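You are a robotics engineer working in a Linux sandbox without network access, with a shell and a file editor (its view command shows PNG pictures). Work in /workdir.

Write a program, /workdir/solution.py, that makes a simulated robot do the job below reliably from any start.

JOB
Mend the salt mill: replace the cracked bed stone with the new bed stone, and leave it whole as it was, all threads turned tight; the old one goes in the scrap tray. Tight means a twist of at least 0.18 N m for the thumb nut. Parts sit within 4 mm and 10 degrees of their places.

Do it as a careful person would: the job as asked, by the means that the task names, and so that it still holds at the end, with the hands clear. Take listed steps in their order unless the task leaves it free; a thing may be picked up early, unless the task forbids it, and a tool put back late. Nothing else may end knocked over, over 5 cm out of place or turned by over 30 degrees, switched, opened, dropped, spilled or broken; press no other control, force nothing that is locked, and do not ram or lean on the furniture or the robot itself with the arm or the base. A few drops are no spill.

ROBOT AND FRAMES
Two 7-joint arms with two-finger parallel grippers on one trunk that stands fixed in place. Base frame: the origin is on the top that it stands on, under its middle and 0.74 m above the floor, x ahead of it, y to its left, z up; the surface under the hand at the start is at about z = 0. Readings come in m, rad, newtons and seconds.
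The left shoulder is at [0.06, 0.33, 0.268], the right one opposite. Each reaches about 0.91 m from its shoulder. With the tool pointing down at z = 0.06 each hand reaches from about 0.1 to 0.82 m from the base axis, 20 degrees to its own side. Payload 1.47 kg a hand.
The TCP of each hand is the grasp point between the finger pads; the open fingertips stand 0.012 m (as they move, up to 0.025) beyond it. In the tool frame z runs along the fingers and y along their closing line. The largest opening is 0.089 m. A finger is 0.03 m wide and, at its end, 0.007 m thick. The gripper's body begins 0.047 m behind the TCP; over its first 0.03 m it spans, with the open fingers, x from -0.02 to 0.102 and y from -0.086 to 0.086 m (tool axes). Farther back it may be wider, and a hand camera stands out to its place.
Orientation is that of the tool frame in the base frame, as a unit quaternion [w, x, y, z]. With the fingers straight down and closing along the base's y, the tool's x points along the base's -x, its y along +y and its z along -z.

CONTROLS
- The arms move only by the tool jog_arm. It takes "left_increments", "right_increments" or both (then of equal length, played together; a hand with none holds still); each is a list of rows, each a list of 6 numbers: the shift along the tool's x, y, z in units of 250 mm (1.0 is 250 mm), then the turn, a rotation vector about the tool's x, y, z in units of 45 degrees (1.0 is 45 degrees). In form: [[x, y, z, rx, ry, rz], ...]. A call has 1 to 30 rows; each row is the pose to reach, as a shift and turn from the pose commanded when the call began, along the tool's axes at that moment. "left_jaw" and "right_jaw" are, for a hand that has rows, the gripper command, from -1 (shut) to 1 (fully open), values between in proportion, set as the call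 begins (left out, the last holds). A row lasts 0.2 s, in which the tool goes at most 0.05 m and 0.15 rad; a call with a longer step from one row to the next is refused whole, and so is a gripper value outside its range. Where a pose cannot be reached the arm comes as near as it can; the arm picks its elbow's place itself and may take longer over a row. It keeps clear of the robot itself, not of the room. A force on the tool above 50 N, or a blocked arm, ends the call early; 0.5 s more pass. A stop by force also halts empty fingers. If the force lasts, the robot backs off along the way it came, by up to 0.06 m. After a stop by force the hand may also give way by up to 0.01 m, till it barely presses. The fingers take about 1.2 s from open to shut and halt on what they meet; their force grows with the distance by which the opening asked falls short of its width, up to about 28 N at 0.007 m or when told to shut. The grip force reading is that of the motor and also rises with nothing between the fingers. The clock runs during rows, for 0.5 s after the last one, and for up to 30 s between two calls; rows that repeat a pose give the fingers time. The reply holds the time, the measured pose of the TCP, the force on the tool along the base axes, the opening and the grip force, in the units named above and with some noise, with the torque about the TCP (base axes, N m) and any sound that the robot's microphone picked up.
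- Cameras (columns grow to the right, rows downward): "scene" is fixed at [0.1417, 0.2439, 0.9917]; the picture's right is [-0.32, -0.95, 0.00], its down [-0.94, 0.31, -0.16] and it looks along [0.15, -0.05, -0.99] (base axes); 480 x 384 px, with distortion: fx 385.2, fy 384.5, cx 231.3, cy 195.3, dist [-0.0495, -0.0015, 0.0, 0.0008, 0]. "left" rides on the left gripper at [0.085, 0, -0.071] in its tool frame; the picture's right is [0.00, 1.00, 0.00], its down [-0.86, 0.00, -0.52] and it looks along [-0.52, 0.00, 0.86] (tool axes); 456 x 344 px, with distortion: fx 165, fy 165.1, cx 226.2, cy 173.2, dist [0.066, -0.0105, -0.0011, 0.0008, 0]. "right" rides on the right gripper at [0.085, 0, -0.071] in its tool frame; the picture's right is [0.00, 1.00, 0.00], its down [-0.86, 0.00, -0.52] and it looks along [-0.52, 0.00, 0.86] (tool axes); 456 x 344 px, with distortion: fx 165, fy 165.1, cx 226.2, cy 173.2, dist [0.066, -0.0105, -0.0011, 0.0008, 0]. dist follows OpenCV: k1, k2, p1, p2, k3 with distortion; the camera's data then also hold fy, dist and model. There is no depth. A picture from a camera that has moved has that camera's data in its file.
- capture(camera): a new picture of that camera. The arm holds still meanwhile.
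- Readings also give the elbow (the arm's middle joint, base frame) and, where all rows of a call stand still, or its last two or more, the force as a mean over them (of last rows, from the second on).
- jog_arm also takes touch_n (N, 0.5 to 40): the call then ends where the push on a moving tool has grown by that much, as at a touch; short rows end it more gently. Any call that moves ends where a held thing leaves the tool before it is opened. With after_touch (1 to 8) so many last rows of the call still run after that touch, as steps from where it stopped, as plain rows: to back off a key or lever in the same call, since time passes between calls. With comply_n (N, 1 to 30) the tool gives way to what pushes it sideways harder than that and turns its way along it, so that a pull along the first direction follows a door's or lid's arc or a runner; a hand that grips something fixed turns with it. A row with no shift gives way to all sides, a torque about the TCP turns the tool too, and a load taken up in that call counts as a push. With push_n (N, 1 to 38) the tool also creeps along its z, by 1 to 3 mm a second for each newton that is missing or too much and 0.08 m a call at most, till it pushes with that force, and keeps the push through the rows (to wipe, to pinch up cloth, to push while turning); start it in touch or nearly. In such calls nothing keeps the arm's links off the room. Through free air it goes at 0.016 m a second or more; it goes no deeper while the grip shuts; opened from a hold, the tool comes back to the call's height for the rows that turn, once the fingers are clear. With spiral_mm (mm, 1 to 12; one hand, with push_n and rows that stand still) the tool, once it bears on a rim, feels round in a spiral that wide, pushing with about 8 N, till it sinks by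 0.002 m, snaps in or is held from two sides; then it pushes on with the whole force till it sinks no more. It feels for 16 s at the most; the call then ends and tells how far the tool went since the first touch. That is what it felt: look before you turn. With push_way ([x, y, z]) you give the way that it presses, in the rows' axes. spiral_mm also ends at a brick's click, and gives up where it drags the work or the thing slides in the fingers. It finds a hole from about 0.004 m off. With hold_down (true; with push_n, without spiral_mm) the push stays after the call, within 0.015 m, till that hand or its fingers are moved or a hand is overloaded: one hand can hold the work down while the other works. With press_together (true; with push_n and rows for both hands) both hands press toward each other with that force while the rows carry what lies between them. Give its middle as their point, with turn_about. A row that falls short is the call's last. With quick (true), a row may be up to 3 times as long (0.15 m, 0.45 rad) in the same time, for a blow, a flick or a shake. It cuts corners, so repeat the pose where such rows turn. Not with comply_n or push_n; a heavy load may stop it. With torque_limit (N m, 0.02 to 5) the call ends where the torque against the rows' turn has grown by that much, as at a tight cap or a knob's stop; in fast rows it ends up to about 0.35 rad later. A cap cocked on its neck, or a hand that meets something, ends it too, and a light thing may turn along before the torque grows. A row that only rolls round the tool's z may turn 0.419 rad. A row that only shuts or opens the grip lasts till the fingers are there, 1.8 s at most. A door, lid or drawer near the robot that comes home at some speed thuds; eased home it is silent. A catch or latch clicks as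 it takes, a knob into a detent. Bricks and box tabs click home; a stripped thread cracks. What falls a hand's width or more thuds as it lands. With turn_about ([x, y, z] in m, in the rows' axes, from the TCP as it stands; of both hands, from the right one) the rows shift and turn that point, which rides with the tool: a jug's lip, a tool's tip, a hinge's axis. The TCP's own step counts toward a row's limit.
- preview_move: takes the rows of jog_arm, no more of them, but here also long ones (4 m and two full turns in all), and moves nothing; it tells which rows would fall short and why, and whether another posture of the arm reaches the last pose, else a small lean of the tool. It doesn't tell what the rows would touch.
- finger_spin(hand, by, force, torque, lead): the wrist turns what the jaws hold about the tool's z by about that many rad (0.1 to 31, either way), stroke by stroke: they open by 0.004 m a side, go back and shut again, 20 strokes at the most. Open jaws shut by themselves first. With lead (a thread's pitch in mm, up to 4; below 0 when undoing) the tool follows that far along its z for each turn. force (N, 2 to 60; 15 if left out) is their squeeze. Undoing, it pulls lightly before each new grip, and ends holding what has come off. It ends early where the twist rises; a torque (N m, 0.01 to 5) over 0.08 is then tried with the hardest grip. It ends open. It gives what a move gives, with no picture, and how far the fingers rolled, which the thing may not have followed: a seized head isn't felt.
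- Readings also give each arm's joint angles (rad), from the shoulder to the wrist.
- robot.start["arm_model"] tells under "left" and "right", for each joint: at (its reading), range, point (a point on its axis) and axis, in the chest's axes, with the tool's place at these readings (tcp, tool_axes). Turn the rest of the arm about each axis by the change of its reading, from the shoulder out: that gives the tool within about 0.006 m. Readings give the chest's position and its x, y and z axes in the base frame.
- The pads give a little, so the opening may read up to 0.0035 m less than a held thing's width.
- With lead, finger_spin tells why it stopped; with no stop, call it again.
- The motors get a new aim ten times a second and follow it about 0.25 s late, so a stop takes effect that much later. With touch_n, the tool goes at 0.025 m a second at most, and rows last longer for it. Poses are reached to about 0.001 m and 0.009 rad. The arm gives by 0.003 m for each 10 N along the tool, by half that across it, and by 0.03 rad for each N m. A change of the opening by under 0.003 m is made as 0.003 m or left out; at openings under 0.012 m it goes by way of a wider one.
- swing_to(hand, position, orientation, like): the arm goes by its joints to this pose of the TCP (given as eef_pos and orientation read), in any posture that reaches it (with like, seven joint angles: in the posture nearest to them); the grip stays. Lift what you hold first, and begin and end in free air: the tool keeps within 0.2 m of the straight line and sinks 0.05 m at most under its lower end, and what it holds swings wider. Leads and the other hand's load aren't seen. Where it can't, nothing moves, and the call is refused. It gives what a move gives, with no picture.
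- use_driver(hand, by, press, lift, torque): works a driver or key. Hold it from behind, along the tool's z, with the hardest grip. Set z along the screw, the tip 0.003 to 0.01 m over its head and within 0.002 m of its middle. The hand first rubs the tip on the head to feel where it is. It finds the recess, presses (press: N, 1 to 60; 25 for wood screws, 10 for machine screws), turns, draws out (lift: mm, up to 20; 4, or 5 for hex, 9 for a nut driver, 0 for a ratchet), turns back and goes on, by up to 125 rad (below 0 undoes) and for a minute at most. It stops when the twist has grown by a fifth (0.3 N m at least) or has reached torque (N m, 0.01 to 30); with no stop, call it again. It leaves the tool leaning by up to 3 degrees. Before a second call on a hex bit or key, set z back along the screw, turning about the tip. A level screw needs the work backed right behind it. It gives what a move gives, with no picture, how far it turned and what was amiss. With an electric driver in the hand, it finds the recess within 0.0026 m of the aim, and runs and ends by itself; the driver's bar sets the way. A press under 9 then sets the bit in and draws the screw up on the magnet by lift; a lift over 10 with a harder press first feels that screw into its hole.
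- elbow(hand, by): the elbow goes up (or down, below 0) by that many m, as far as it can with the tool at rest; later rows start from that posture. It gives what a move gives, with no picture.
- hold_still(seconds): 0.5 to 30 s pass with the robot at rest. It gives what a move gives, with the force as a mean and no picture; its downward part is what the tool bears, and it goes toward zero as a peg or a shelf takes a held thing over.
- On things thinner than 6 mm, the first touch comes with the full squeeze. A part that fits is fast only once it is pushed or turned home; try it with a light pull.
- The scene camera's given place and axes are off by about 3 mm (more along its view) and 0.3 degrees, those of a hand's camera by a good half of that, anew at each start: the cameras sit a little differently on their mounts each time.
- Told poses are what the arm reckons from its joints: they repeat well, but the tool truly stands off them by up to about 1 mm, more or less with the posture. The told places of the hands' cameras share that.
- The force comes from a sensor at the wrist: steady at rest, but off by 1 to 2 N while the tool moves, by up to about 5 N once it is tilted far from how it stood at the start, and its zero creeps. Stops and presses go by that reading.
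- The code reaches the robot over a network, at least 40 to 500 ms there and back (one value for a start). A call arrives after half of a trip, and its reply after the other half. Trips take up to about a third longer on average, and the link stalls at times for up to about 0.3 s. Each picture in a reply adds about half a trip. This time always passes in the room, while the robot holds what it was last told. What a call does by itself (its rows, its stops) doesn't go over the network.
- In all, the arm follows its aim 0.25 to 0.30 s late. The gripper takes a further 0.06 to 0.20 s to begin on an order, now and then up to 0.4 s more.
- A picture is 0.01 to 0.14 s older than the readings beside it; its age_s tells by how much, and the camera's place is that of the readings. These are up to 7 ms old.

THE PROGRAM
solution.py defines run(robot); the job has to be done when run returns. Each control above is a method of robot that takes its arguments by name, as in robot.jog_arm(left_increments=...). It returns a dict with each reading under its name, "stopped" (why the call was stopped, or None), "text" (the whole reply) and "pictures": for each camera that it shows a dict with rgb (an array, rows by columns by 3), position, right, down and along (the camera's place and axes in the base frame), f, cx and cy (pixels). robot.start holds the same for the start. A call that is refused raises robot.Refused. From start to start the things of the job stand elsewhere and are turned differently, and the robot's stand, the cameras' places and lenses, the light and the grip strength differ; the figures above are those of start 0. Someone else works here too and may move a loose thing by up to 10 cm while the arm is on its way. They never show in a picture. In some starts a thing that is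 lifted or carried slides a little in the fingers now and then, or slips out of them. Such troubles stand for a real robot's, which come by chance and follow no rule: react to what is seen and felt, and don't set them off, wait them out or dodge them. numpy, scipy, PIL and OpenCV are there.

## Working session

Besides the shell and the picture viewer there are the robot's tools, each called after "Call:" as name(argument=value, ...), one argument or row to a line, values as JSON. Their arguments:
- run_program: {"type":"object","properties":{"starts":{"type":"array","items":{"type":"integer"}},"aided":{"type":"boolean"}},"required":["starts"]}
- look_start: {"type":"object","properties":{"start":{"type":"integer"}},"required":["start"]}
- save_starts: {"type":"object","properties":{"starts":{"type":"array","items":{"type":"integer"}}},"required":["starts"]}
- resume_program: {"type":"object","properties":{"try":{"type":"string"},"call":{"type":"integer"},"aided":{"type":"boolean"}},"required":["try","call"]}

Start 0 reads:
time: 0.0
left_eef_pos: [0.3298, 0.3238, 0.4084]
left_orientation: [0.0, 0.0, 1.0, 0.0]
left_force: [0.0, 0.0, 0.0]
left_wrist_torque: [0.01, 0.0, 0.0]
left_finger_gap: 0.0888
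left_grip_force: 0.0
left_joint angles: [1.208, -0.923, -0.569, 2.047, -0.471, 1.897, -2.464]
left_elbow: [0.013, 0.534, 0.48]
right_eef_pos: [0.3888, 0.0429, 0.3332]
right_orientation: [0.0, 0.0, 1.0, -0.001]
right_force: [0.0, 0.0, 0.0]
right_wrist_torque: [0.0, 0.0, 0.0]
right_finger_gap: 0.0888
right_grip_force: 0.1
right_joint angles: [0.77, 0.063, 0.08, 1.663, -0.005, 1.415, -2.29]
right_elbow: [0.108, -0.278, 0.557]
chest position: [-0.0, 0.0, 0.268]
chest axes: [[1.0, 0.0, 0.0], [0.0, 1.0, 0.0], [0.0, 0.0, 1.0]]
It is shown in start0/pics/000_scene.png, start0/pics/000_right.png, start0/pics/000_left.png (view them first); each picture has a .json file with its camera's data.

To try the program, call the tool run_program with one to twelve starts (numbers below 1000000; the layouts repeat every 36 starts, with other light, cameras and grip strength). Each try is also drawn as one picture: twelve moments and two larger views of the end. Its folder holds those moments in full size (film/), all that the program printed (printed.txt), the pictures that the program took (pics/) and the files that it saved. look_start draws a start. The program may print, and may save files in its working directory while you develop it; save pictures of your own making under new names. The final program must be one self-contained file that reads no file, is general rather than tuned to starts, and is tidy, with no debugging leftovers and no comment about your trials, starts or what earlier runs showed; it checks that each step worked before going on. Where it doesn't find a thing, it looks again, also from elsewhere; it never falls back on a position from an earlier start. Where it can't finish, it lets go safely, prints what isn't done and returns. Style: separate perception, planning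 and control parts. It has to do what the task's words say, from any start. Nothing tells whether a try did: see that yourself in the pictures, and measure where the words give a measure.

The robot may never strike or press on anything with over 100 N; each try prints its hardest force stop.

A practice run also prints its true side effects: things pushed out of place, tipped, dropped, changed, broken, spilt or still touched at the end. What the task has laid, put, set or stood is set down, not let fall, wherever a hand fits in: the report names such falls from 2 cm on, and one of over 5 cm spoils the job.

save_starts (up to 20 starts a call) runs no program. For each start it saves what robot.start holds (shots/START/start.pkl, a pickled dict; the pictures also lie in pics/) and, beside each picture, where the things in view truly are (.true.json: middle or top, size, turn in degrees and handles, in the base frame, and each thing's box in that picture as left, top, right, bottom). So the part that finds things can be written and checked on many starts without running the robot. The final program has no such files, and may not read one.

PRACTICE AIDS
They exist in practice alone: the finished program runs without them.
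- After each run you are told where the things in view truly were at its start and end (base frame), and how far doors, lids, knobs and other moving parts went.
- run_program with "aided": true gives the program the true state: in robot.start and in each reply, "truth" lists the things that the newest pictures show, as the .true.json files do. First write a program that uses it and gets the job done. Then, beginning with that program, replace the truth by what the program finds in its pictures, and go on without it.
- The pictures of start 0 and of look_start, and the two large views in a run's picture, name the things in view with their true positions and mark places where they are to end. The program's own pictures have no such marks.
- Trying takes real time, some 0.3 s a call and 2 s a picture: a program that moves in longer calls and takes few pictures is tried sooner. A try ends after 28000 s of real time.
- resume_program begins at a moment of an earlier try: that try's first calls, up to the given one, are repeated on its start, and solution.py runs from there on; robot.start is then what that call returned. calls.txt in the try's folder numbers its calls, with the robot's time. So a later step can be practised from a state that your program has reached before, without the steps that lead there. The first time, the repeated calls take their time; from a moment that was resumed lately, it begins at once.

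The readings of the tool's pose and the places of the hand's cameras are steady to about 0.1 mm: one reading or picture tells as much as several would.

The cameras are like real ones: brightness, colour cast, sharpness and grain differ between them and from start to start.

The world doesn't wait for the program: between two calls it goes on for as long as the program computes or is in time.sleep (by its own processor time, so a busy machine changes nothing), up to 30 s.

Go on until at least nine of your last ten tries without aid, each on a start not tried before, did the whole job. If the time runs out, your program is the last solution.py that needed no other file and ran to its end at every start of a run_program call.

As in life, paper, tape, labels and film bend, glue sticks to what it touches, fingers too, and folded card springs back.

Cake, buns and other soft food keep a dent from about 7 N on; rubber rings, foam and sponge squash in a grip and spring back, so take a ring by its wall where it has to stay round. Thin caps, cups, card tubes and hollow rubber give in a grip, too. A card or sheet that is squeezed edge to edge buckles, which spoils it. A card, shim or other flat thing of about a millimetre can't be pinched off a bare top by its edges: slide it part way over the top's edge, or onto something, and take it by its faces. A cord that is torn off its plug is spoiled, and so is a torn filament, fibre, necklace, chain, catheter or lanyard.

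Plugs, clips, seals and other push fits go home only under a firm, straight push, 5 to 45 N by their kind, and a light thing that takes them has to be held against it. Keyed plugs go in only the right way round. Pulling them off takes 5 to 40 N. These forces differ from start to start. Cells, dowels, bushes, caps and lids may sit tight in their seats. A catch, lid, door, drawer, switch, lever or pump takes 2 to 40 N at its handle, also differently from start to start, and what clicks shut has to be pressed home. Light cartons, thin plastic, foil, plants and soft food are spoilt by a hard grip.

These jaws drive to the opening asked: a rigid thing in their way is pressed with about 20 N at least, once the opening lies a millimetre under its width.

```bash
cd /workdir && ls -laR . | head -50 && cat start0/pics/*.json && nproc && free -g && python3 -c "import numpy, scipy, cv2, PIL, sys; print(sys.version, numpy.__version__, scipy.__version__, cv2.__version__, PIL.__version__)"
```

```text
.:
total 16
drwxr-xr-x  4 agent agent 4096 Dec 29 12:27 .
drwxr-xr-x 22 root  root  4096 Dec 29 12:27 ..
drwxr-xr-x  2 agent agent 4096 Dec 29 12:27 pics
drwxr-xr-x  3 agent agent 4096 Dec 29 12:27 start0

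./pics:
total 8
drwxr-xr-x 2 agent agent 4096 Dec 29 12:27 .
drwxr-xr-x 4 agent agent 4096 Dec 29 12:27 ..

./start0:
total 12
drwxr-xr-x 3 agent agent 4096 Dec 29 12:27 .
drwxr-xr-x 4 agent agent 4096 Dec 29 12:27 ..
drwxr-xr-x 2 agent agent 4096 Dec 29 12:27 pics

./start0/pics:
total 848
drwxr-xr-x 2 agent agent   4096 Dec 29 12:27 .
drwxr-xr-x 3 agent agent   4096 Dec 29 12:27 ..
-rw-r--r-- 1 agent agent    275 Jan  1  1970 000_left.json
-rw-r--r-- 1 agent agent 276967 Jan  1  1970 000_left.png
-rw-r--r-- 1 agent agent    270 Jan  1  1970 000_right.json
-rw-r--r-- 1 agent agent 241393 Jan  1  1970 000_right.png
-rw-r--r-- 1 agent agent    275 Jan  1  1970 000_scene.json
-rw-r--r-- 1 agent agent 326247 Jan  1  1970 000_scene.png
{"position": [0.2441, 0.3241, 0.4783], "right": [0.0014, 1.0, -0.0001], "down": [0.8557, -0.0011, 0.5175], "along": [0.5175, -0.0007, -0.8557], "f": 165.0, "cx": 226.2, "cy": 173.2, "fy": 165.1, "dist": [0.066, -0.0105, -0.0011, 0.0008, 0], "model": "radial", "age_s": 0.101}{"position": [0.3039, 0.0433, 0.4047], "right": [0.001, 1.0, -0.0016], "down": [0.8557, 0.0, 0.5174], "along": [0.5174, -0.0019, -0.8557], "f": 165.0, "cx": 226.2, "cy": 173.2, "fy": 165.1, "dist": [0.066, -0.0105, -0.0011, 0.0008, 0], "model": "radial", "age_s": 0.112}{"position": [0.1417, 0.2439, 0.9917], "right": [-0.3157, -0.9488, 0.0], "down": [-0.9366, 0.3117, -0.1599], "along": [0.1517, -0.0505, -0.9871], "f": 385.2, "cx": 231.3, "cy": 195.3, "fy": 384.5, "dist": [-0.0495, -0.0015, 0.0, 0.0008, 0], "model": "radial", "age_s": 0.105}2
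               total        used        free      shared  buff/cache   available
Mem:               3           0           3           0           0           3
Swap:              0           0           0
3.13.15 (main, Aug  5 2026, 12:25:43) [GCC 15.3.0] 2.3.5 1.16.1 4.12.0 12.3.0
```

View /workdir/start0/pics/000_scene.png

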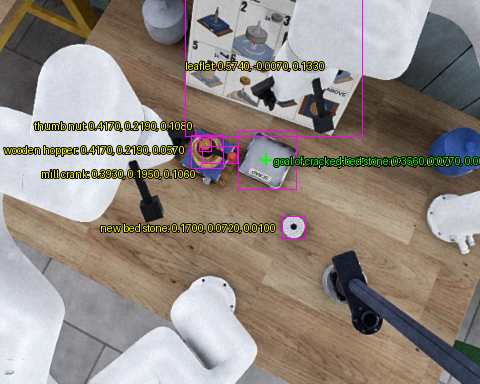

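View /workdir/start0/pics/000_right.png

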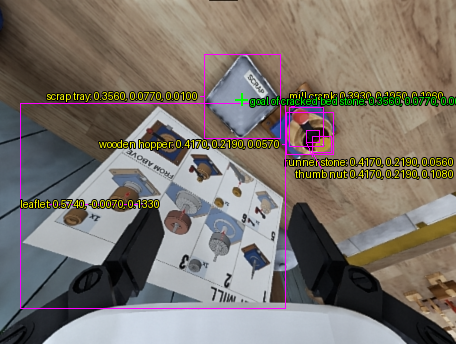

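View /workdir/start0/pics/000_left.png

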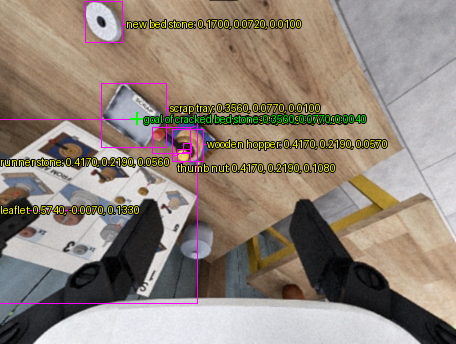

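Call:
save_starts(
  starts=[0,1,2,3,4,5,6,7,8,9,10,11,12,13,14,15,16,17,18,19],
)

```text
shots/0: start.pkl, pics/000_scene.true.json, pics/000_right.true.json, pics/000_left.true.json
shots/1: start.pkl, pics/000_scene.true.json, pics/000_right.true.json, pics/000_left.true.json
shots/2: start.pkl, pics/000_scene.true.json, pics/000_right.true.json, pics/000_left.true.json
shots/3: start.pkl, pics/000_scene.true.json, pics/000_right.true.json, pics/000_left.true.json
shots/4: start.pkl, pics/000_scene.true.json, pics/000_right.true.json, pics/000_left.true.json
shots/5: start.pkl, pics/000_scene.true.json, pics/000_right.true.json, pics/000_left.true.json
shots/6: start.pkl, pics/000_scene.true.json, pics/000_right.true.json, pics/000_left.true.json
shots/7: start.pkl, pics/000_scene.true.json, pics/000_right.true.json, pics/000_left.true.json
shots/8: start.pkl, pics/000_scene.true.json, pics/000_right.true.json, pics/000_left.true.json
shots/9: start.pkl, pics/000_scene.true.json, pics/000_right.true.json, pics/000_left.true.json
shots/10: start.pkl, pics/000_scene.true.json, pics/000_right.true.json, pics/000_left.true.json
shots/11: start.pkl, pics/000_scene.true.json, pics/000_right.true.json, pics/000_left.true.json
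shots/12: start.pkl, pics/000_scene.true.json, pics/000_right.true.json, pics/000_left.true.json
shots/13: start.pkl, pics/000_scene.true.json, pics/000_right.true.json, pics/000_left.true.json
shots/14: start.pkl, pics/000_scene.true.json, pics/000_right.true.json, pics/000_left.true.json
shots/15: start.pkl, pics/000_scene.true.json, pics/000_right.true.json, pics/000_left.true.json
shots/16: start.pkl, pics/000_scene.true.json, pics/000_right.true.json, pics/000_left.true.json
shots/17: start.pkl, pics/000_scene.true.json, pics/000_right.true.json, pics/000_left.true.json
shots/18: start.pkl, pics/000_scene.true.json, pics/000_right.true.json, pics/000_left.true.json
shots/19: start.pkl, pics/000_scene.true.json, pics/000_right.true.json, pics/000_left.true.json
```

Call:
save_starts(
  starts=[20,21,22,23,24,25,26,27,28,29,30,31,32,33,34,35],
)

```text
shots/20: start.pkl, pics/000_scene.true.json, pics/000_right.true.json, pics/000_left.true.json
shots/21: start.pkl, pics/000_scene.true.json, pics/000_right.true.json, pics/000_left.true.json
shots/22: start.pkl, pics/000_scene.true.json, pics/000_right.true.json, pics/000_left.true.json
shots/23: start.pkl, pics/000_scene.true.json, pics/000_right.true.json, pics/000_left.true.json
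shots/24: start.pkl, pics/000_scene.true.json, pics/000_right.true.json, pics/000_left.true.json
shots/25: start.pkl, pics/000_scene.true.json, pics/000_right.true.json, pics/000_left.true.json
shots/26: start.pkl, pics/000_scene.true.json, pics/000_right.true.json, pics/000_left.true.json
shots/27: start.pkl, pics/000_scene.true.json, pics/000_right.true.json, pics/000_left.true.json
shots/28: start.pkl, pics/000_scene.true.json, pics/000_right.true.json, pics/000_left.true.json
shots/29: start.pkl, pics/000_scene.true.json, pics/000_right.true.json, pics/000_left.true.json
shots/30: start.pkl, pics/000_scene.true.json, pics/000_right.true.json, pics/000_left.true.json
shots/31: start.pkl, pics/000_scene.true.json, pics/000_right.true.json, pics/000_left.true.json
shots/32: start.pkl, pics/000_scene.true.json, pics/000_right.true.json, pics/000_left.true.json
shots/33: start.pkl, pics/000_scene.true.json, pics/000_right.true.json, pics/000_left.true.json
shots/34: start.pkl, pics/000_scene.true.json, pics/000_right.true.json, pics/000_left.true.json
shots/35: start.pkl, pics/000_scene.true.json, pics/000_right.true.json, pics/000_left.true.json
```

```bash
cd /workdir && ls shots/0 shots/0/pics && for f in shots/0/pics/*.true.json; do echo $f; cat $f; echo; done; python3 -c "
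import pickle
d=pickle.load(open('shots/0/start.pkl','rb'))
for k,v in d.items():
    if k=='pictures':
        for c,p in v.items(): print(c,{a:(b.shape if a=='rgb' else b) for a,b in p.items()})
    else: print(k,v)
"
```

```text
shots/0:
pics
start.pkl

shots/0/pics:
000_left.json
000_left.png
000_left.true.json
000_right.json
000_right.png
000_right.true.json
000_scene.json
000_scene.png
000_scene.true.json
shots/0/pics/000_left.true.json
{"time_s": 0.0, "things": [{"name": "new bed stone", "centre": [0.17, 0.072, 0.01], "size": [0.056, 0.056, 0.02], "yaw": -97.0, "tilt": 0, "foot_top_z": [0.0, 0.02], "box": [85, 1, 122, 42]}, {"name": "runner stone", "centre": [0.417, 0.219, 0.056], "size": [0.055, 0.055, 0.02], "yaw": -135.0, "tilt": 0, "foot_top_z": [0.046, 0.066], "box": [183, 143, 191, 152]}, {"name": "wooden hopper", "centre": [0.417, 0.219, 0.057], "size": [0.077, 0.077, 0.061], "yaw": -135.0, "tilt": 0, "foot_top_z": [0.026, 0.087], "box": [172, 129, 203, 161]}, {"name": "mill crank", "centre": [0.393, 0.195, 0.106], "size": [0.093, 0.024, 0.036], "yaw": -135.0, "tilt": 0, "foot_top_z": [0.088, 0.124], "box": [152, 127, 190, 153]}, {"name": "thumb nut", "centre": [0.417, 0.219, 0.108], "size": [0.028, 0.028, 0.016], "yaw": -135.0, "tilt": 0, "foot_top_z": [0.1, 0.116], "box": [177, 149, 190, 161]}, {"name": "scrap", "top": [0.356, 0.077, 0.004], "size": [0.114, 0.114], "yaw": 46.0}, {"name": "leaflet", "centre": [0.574, -0.007, 0.133], "size": [0.42, 0.193, 0.265], "yaw": -129.0, "tilt": 0, "foot_top_z": [0.0, 0.265], "box": [-8, 119, 197, 303]}, {"name": "scrap tray", "centre": [0.356, 0.077, 0.01], "size": [0.12, 0.12, 0.02], "yaw": 46.0, "tilt": 0, "foot_top_z": [0.0, 0.02], "box": [101, 83, 166, 147]}]}
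shots/0/pics/000_right.true.json
{"time_s": 0.0, "things": [{"name": "new bed stone", "centre": [0.17, 0.072, 0.01], "size": [0.056, 0.056, 0.02], "yaw": -97.0, "tilt": 0, "foot_top_z": [0.0, 0.02]}, {"name": "runner stone", "centre": [0.417, 0.219, 0.056], "size": [0.055, 0.055, 0.02], "yaw": -135.0, "tilt": 0, "foot_top_z": [0.046, 0.066], "box": [306, 130, 319, 142]}, {"name": "wooden hopper", "centre": [0.417, 0.219, 0.057], "size": [0.077, 0.077, 0.061], "yaw": -135.0, "tilt": 0, "foot_top_z": [0.026, 0.087], "box": [286, 112, 333, 154]}, {"name": "mill crank", "centre": [0.393, 0.195, 0.106], "size": [0.093, 0.024, 0.036], "yaw": -135.0, "tilt": 0, "foot_top_z": [0.088, 0.124], "box": [289, 107, 323, 146]}, {"name": "thumb nut", "centre": [0.417, 0.219, 0.108], "size": [0.028, 0.028, 0.016], "yaw": -135.0, "tilt": 0, "foot_top_z": [0.1, 0.116], "box": [312, 136, 331, 152]}, {"name": "scrap", "top": [0.356, 0.077, 0.004], "size": [0.114, 0.114], "yaw": 46.0}, {"name": "leaflet", "centre": [0.574, -0.007, 0.133], "size": [0.42, 0.193, 0.265], "yaw": -129.0, "tilt": 0, "foot_top_z": [0.0, 0.265], "box": [20, 103, 285, 308]}, {"name": "scrap tray", "centre": [0.356, 0.077, 0.01], "size": [0.12, 0.12, 0.02], "yaw": 46.0, "tilt": 0, "foot_top_z": [0.0, 0.02], "box": [204, 54, 280, 138]}]}
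shots/0/pics/000_scene.true.json
{"time_s": 0.0, "things": [{"name": "new bed stone", "centre": [0.17, 0.072, 0.01], "size": [0.056, 0.056, 0.02], "yaw": -97.0, "tilt": 0, "foot_top_z": [0.0, 0.02], "box": [282, 216, 305, 239]}, {"name": "runner stone", "centre": [0.417, 0.219, 0.056], "size": [0.055, 0.055, 0.02], "yaw": -135.0, "tilt": 0, "foot_top_z": [0.046, 0.066]}, {"name": "wooden hopper", "centre": [0.417, 0.219, 0.057], "size": [0.077, 0.077, 0.061], "yaw": -135.0, "tilt": 0, "foot_top_z": [0.026, 0.087], "box": [191, 135, 223, 168]}, {"name": "mill crank", "centre": [0.393, 0.195, 0.106], "size": [0.093, 0.024, 0.036], "yaw": -135.0, "tilt": 0, "foot_top_z": [0.088, 0.124], "box": [202, 146, 237, 163]}, {"name": "thumb nut", "centre": [0.417, 0.219, 0.108], "size": [0.028, 0.028, 0.016], "yaw": -135.0, "tilt": 0, "foot_top_z": [0.1, 0.116], "box": [199, 138, 211, 151]}, {"name": "scrap", "top": [0.356, 0.077, 0.004], "size": [0.114, 0.114], "yaw": 46.0}, {"name": "leaflet", "centre": [0.574, -0.007, 0.133], "size": [0.42, 0.193, 0.265], "yaw": -129.0, "tilt": 0, "foot_top_z": [0.0, 0.265], "box": [185, -9, 362, 136]}, {"name": "scrap tray", "centre": [0.356, 0.077, 0.01], "size": [0.12, 0.12, 0.02], "yaw": 46.0, "tilt": 0, "foot_top_z": [0.0, 0.02], "box": [238, 131, 296, 189]}]}
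stopped None
text time: 0.0
left_eef_pos: [0.3298, 0.3238, 0.4084]
left_orientation: [0.0, 0.0, 1.0, 0.0]
left_force: [0.0, 0.0, 0.0]
left_wrist_torque: [0.01, 0.0, 0.0]
left_finger_gap: 0.0888
left_grip_force: 0.0
left_joint angles: [1.208, -0.923, -0.569, 2.047, -0.471, 1.897, -2.464]
left_elbow: [0.013, 0.534, 0.48]
right_eef_pos: [0.3888, 0.0429, 0.3332]
right_orientation: [0.0, 0.0, 1.0, -0.001]
right_force: [0.0, 0.0, 0.0]
right_wrist_torque: [0.0, 0.0, 0.0]
right_finger_gap: 0.0888
right_grip_force: 0.1
right_joint angles: [0.77, 0.063, 0.08, 1.663, -0.005, 1.415, -2.29]
right_elbow: [0.108, -0.278, 0.557]
chest position: [-0.0, 0.0, 0.268]
chest axes: [[1.0, 0.0, 0.0], [0.0, 1.0, 0.0], [0.0, 0.0, 1.0]]
time 0.0
left_eef_pos [0.3298, 0.3238, 0.4084]
left_orientation [0.0, 0.0, 1.0, 0.0]
left_force [0.0, 0.0, 0.0]
left_wrist_torque [0.01, 0.0, 0.0]
left_finger_gap 0.0888
left_grip_force 0.0
left_joint angles [1.208, -0.923, -0.569, 2.047, -0.471, 1.897, -2.464]
left_elbow [0.013, 0.534, 0.48]
right_eef_pos [0.3888, 0.0429, 0.3332]
right_orientation [0.0, 0.0, 1.0, -0.001]
right_force [0.0, 0.0, 0.0]
right_wrist_torque [0.0, 0.0, 0.0]
right_finger_gap 0.0888
right_grip_force 0.1
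right_joint angles [0.77, 0.063, 0.08, 1.663, -0.005, 1.415, -2.29]
right_elbow [0.108, -0.278, 0.557]
chest position [-0.0, 0.0, 0.268]
chest axes [[1.0, 0.0, 0.0], [0.0, 1.0, 0.0], [0.0, 0.0, 1.0]]
scene {'position': array([0.1417, 0.2439, 0.9917]), 'right': array([-0.3157, -0.9488,  0.    ]), 'down': array([-0.9366,  0.3117, -0.1599]), 'along': array([ 0.1517, -0.0505, -0.9871]), 'f': 385.2, 'cx': 231.3, 'cy': 195.3, 'fy': 384.5, 'dist': array([-0.0495, -0.0015,  0.    ,  0.0008,  0.    ]), 'model': 'radial', 'age_s': 0.105, 'rgb': (384, 480, 3)}
right {'position': array([0.3039, 0.0433, 0.4047]), 'right': array([ 0.001 ,  1.    , -0.0016]), 'down': array([0.8557, 0.    , 0.5174]), 'along': array([ 0.5174, -0.0019, -0.8557]), 'f': 165.0, 'cx': 226.2, 'cy': 173.2, 'fy': 165.1, 'dist': array([ 0.066 , -0.0105, -0.0011,  0.0008,  0.    ]), 'model': 'radial', 'age_s': 0.112, 'rgb': (344, 456, 3)}
left {'position': array([0.2441, 0.3241, 0.4783]), 'right': array([ 1.4e-03,  1.0e+00, -1.0e-04]), 'down': array([ 0.8557, -0.0011,  0.5175]), 'along': array([ 5.175e-01, -7.000e-04, -8.557e-01]), 'f': 165.0, 'cx': 226.2, 'cy': 173.2, 'fy': 165.1, 'dist': array([ 0.066 , -0.0105, -0.0011,  0.0008,  0.    ]), 'model': 'radial', 'age_s': 0.101, 'rgb': (344, 456, 3)}
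arm_model {'left': {'at': [1.20812, -0.92293, -0.56968, 2.04675, -0.47124, 1.89682, -2.46493], 'range': [[-3.05433, 3.05433], [-2.02458, 2.05949], [-3.05433, 3.05433], [-0.05236, 3.15905], [-3.05433, 3.05433], [-1.65806, 3.10669], [-3.05433, 3.05433]], 'point': [[0.06, 0.33, 0.0], [0.06, 0.33, 0.0], [-0.0229, 0.5484, 0.1768], [0.013, 0.5335, 0.2121], [0.2707, 0.3715, 0.3872], [0.2707, 0.3715, 0.3872], [0.3299, 0.3238, 0.2902]], 'axis': [[0.0, 0.0, -1.0], [0.9349, 0.3549, 0.0], [0.283, -0.7455, -0.6034], [0.6718, 0.6031, -0.4301], [-0.7382, 0.5937, -0.3203], [0.6267, 0.7792, 0.0], [0.0, 0.0, 1.0]], 'slides': [False, False, False, False, False, False, False], 'tcp': [0.3299, 0.3238, 0.1404], 'tool_axes': [[-1.0, 0.0007, 0.0], [0.0007, 1.0, 0.0], [0.0, 0.0, -1.0]]}, 'right': {'at': [0.77021, 0.0637, 0.08116, 1.66417, -0.00576, 1.41494, -2.28935], 'range': [[-3.05433, 3.05433], [-2.02458, 2.05949], [-3.05433, 3.05433], [-0.05236, 3.15905], [-3.05433, 3.05433], [-1.65806, 3.10669], [-3.05433, 3.05433]], 'point': [[0.06, -0.33, 0.0], [0.06, -0.33, 0.0], [0.0734, -0.317, 0.2924], [0.1079, -0.2776, 0.2891], [0.3389, -0.0142, 0.3122], [0.3389, -0.0142, 0.3122], [0.389, 0.0429, 0.2151]], 'axis': [[0.0, 0.0, 1.0], [-0.6963, 0.7178, 0.0], [0.0456, 0.0443, 0.998], [-0.752, 0.6591, 0.0052], [0.6504, 0.7434, -0.1561], [-0.7526, 0.6584, -0.0005], [-0.0001, -0.001, -1.0]], 'slides': [False, False, False, False, False, False, False], 'tcp': [0.3889, 0.0428, 0.0653], 'tool_axes': [[-1.0, 0.0002, 0.0001], [0.0002, 1.0, -0.001], [-0.0001, -0.001, -1.0]]}}
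```

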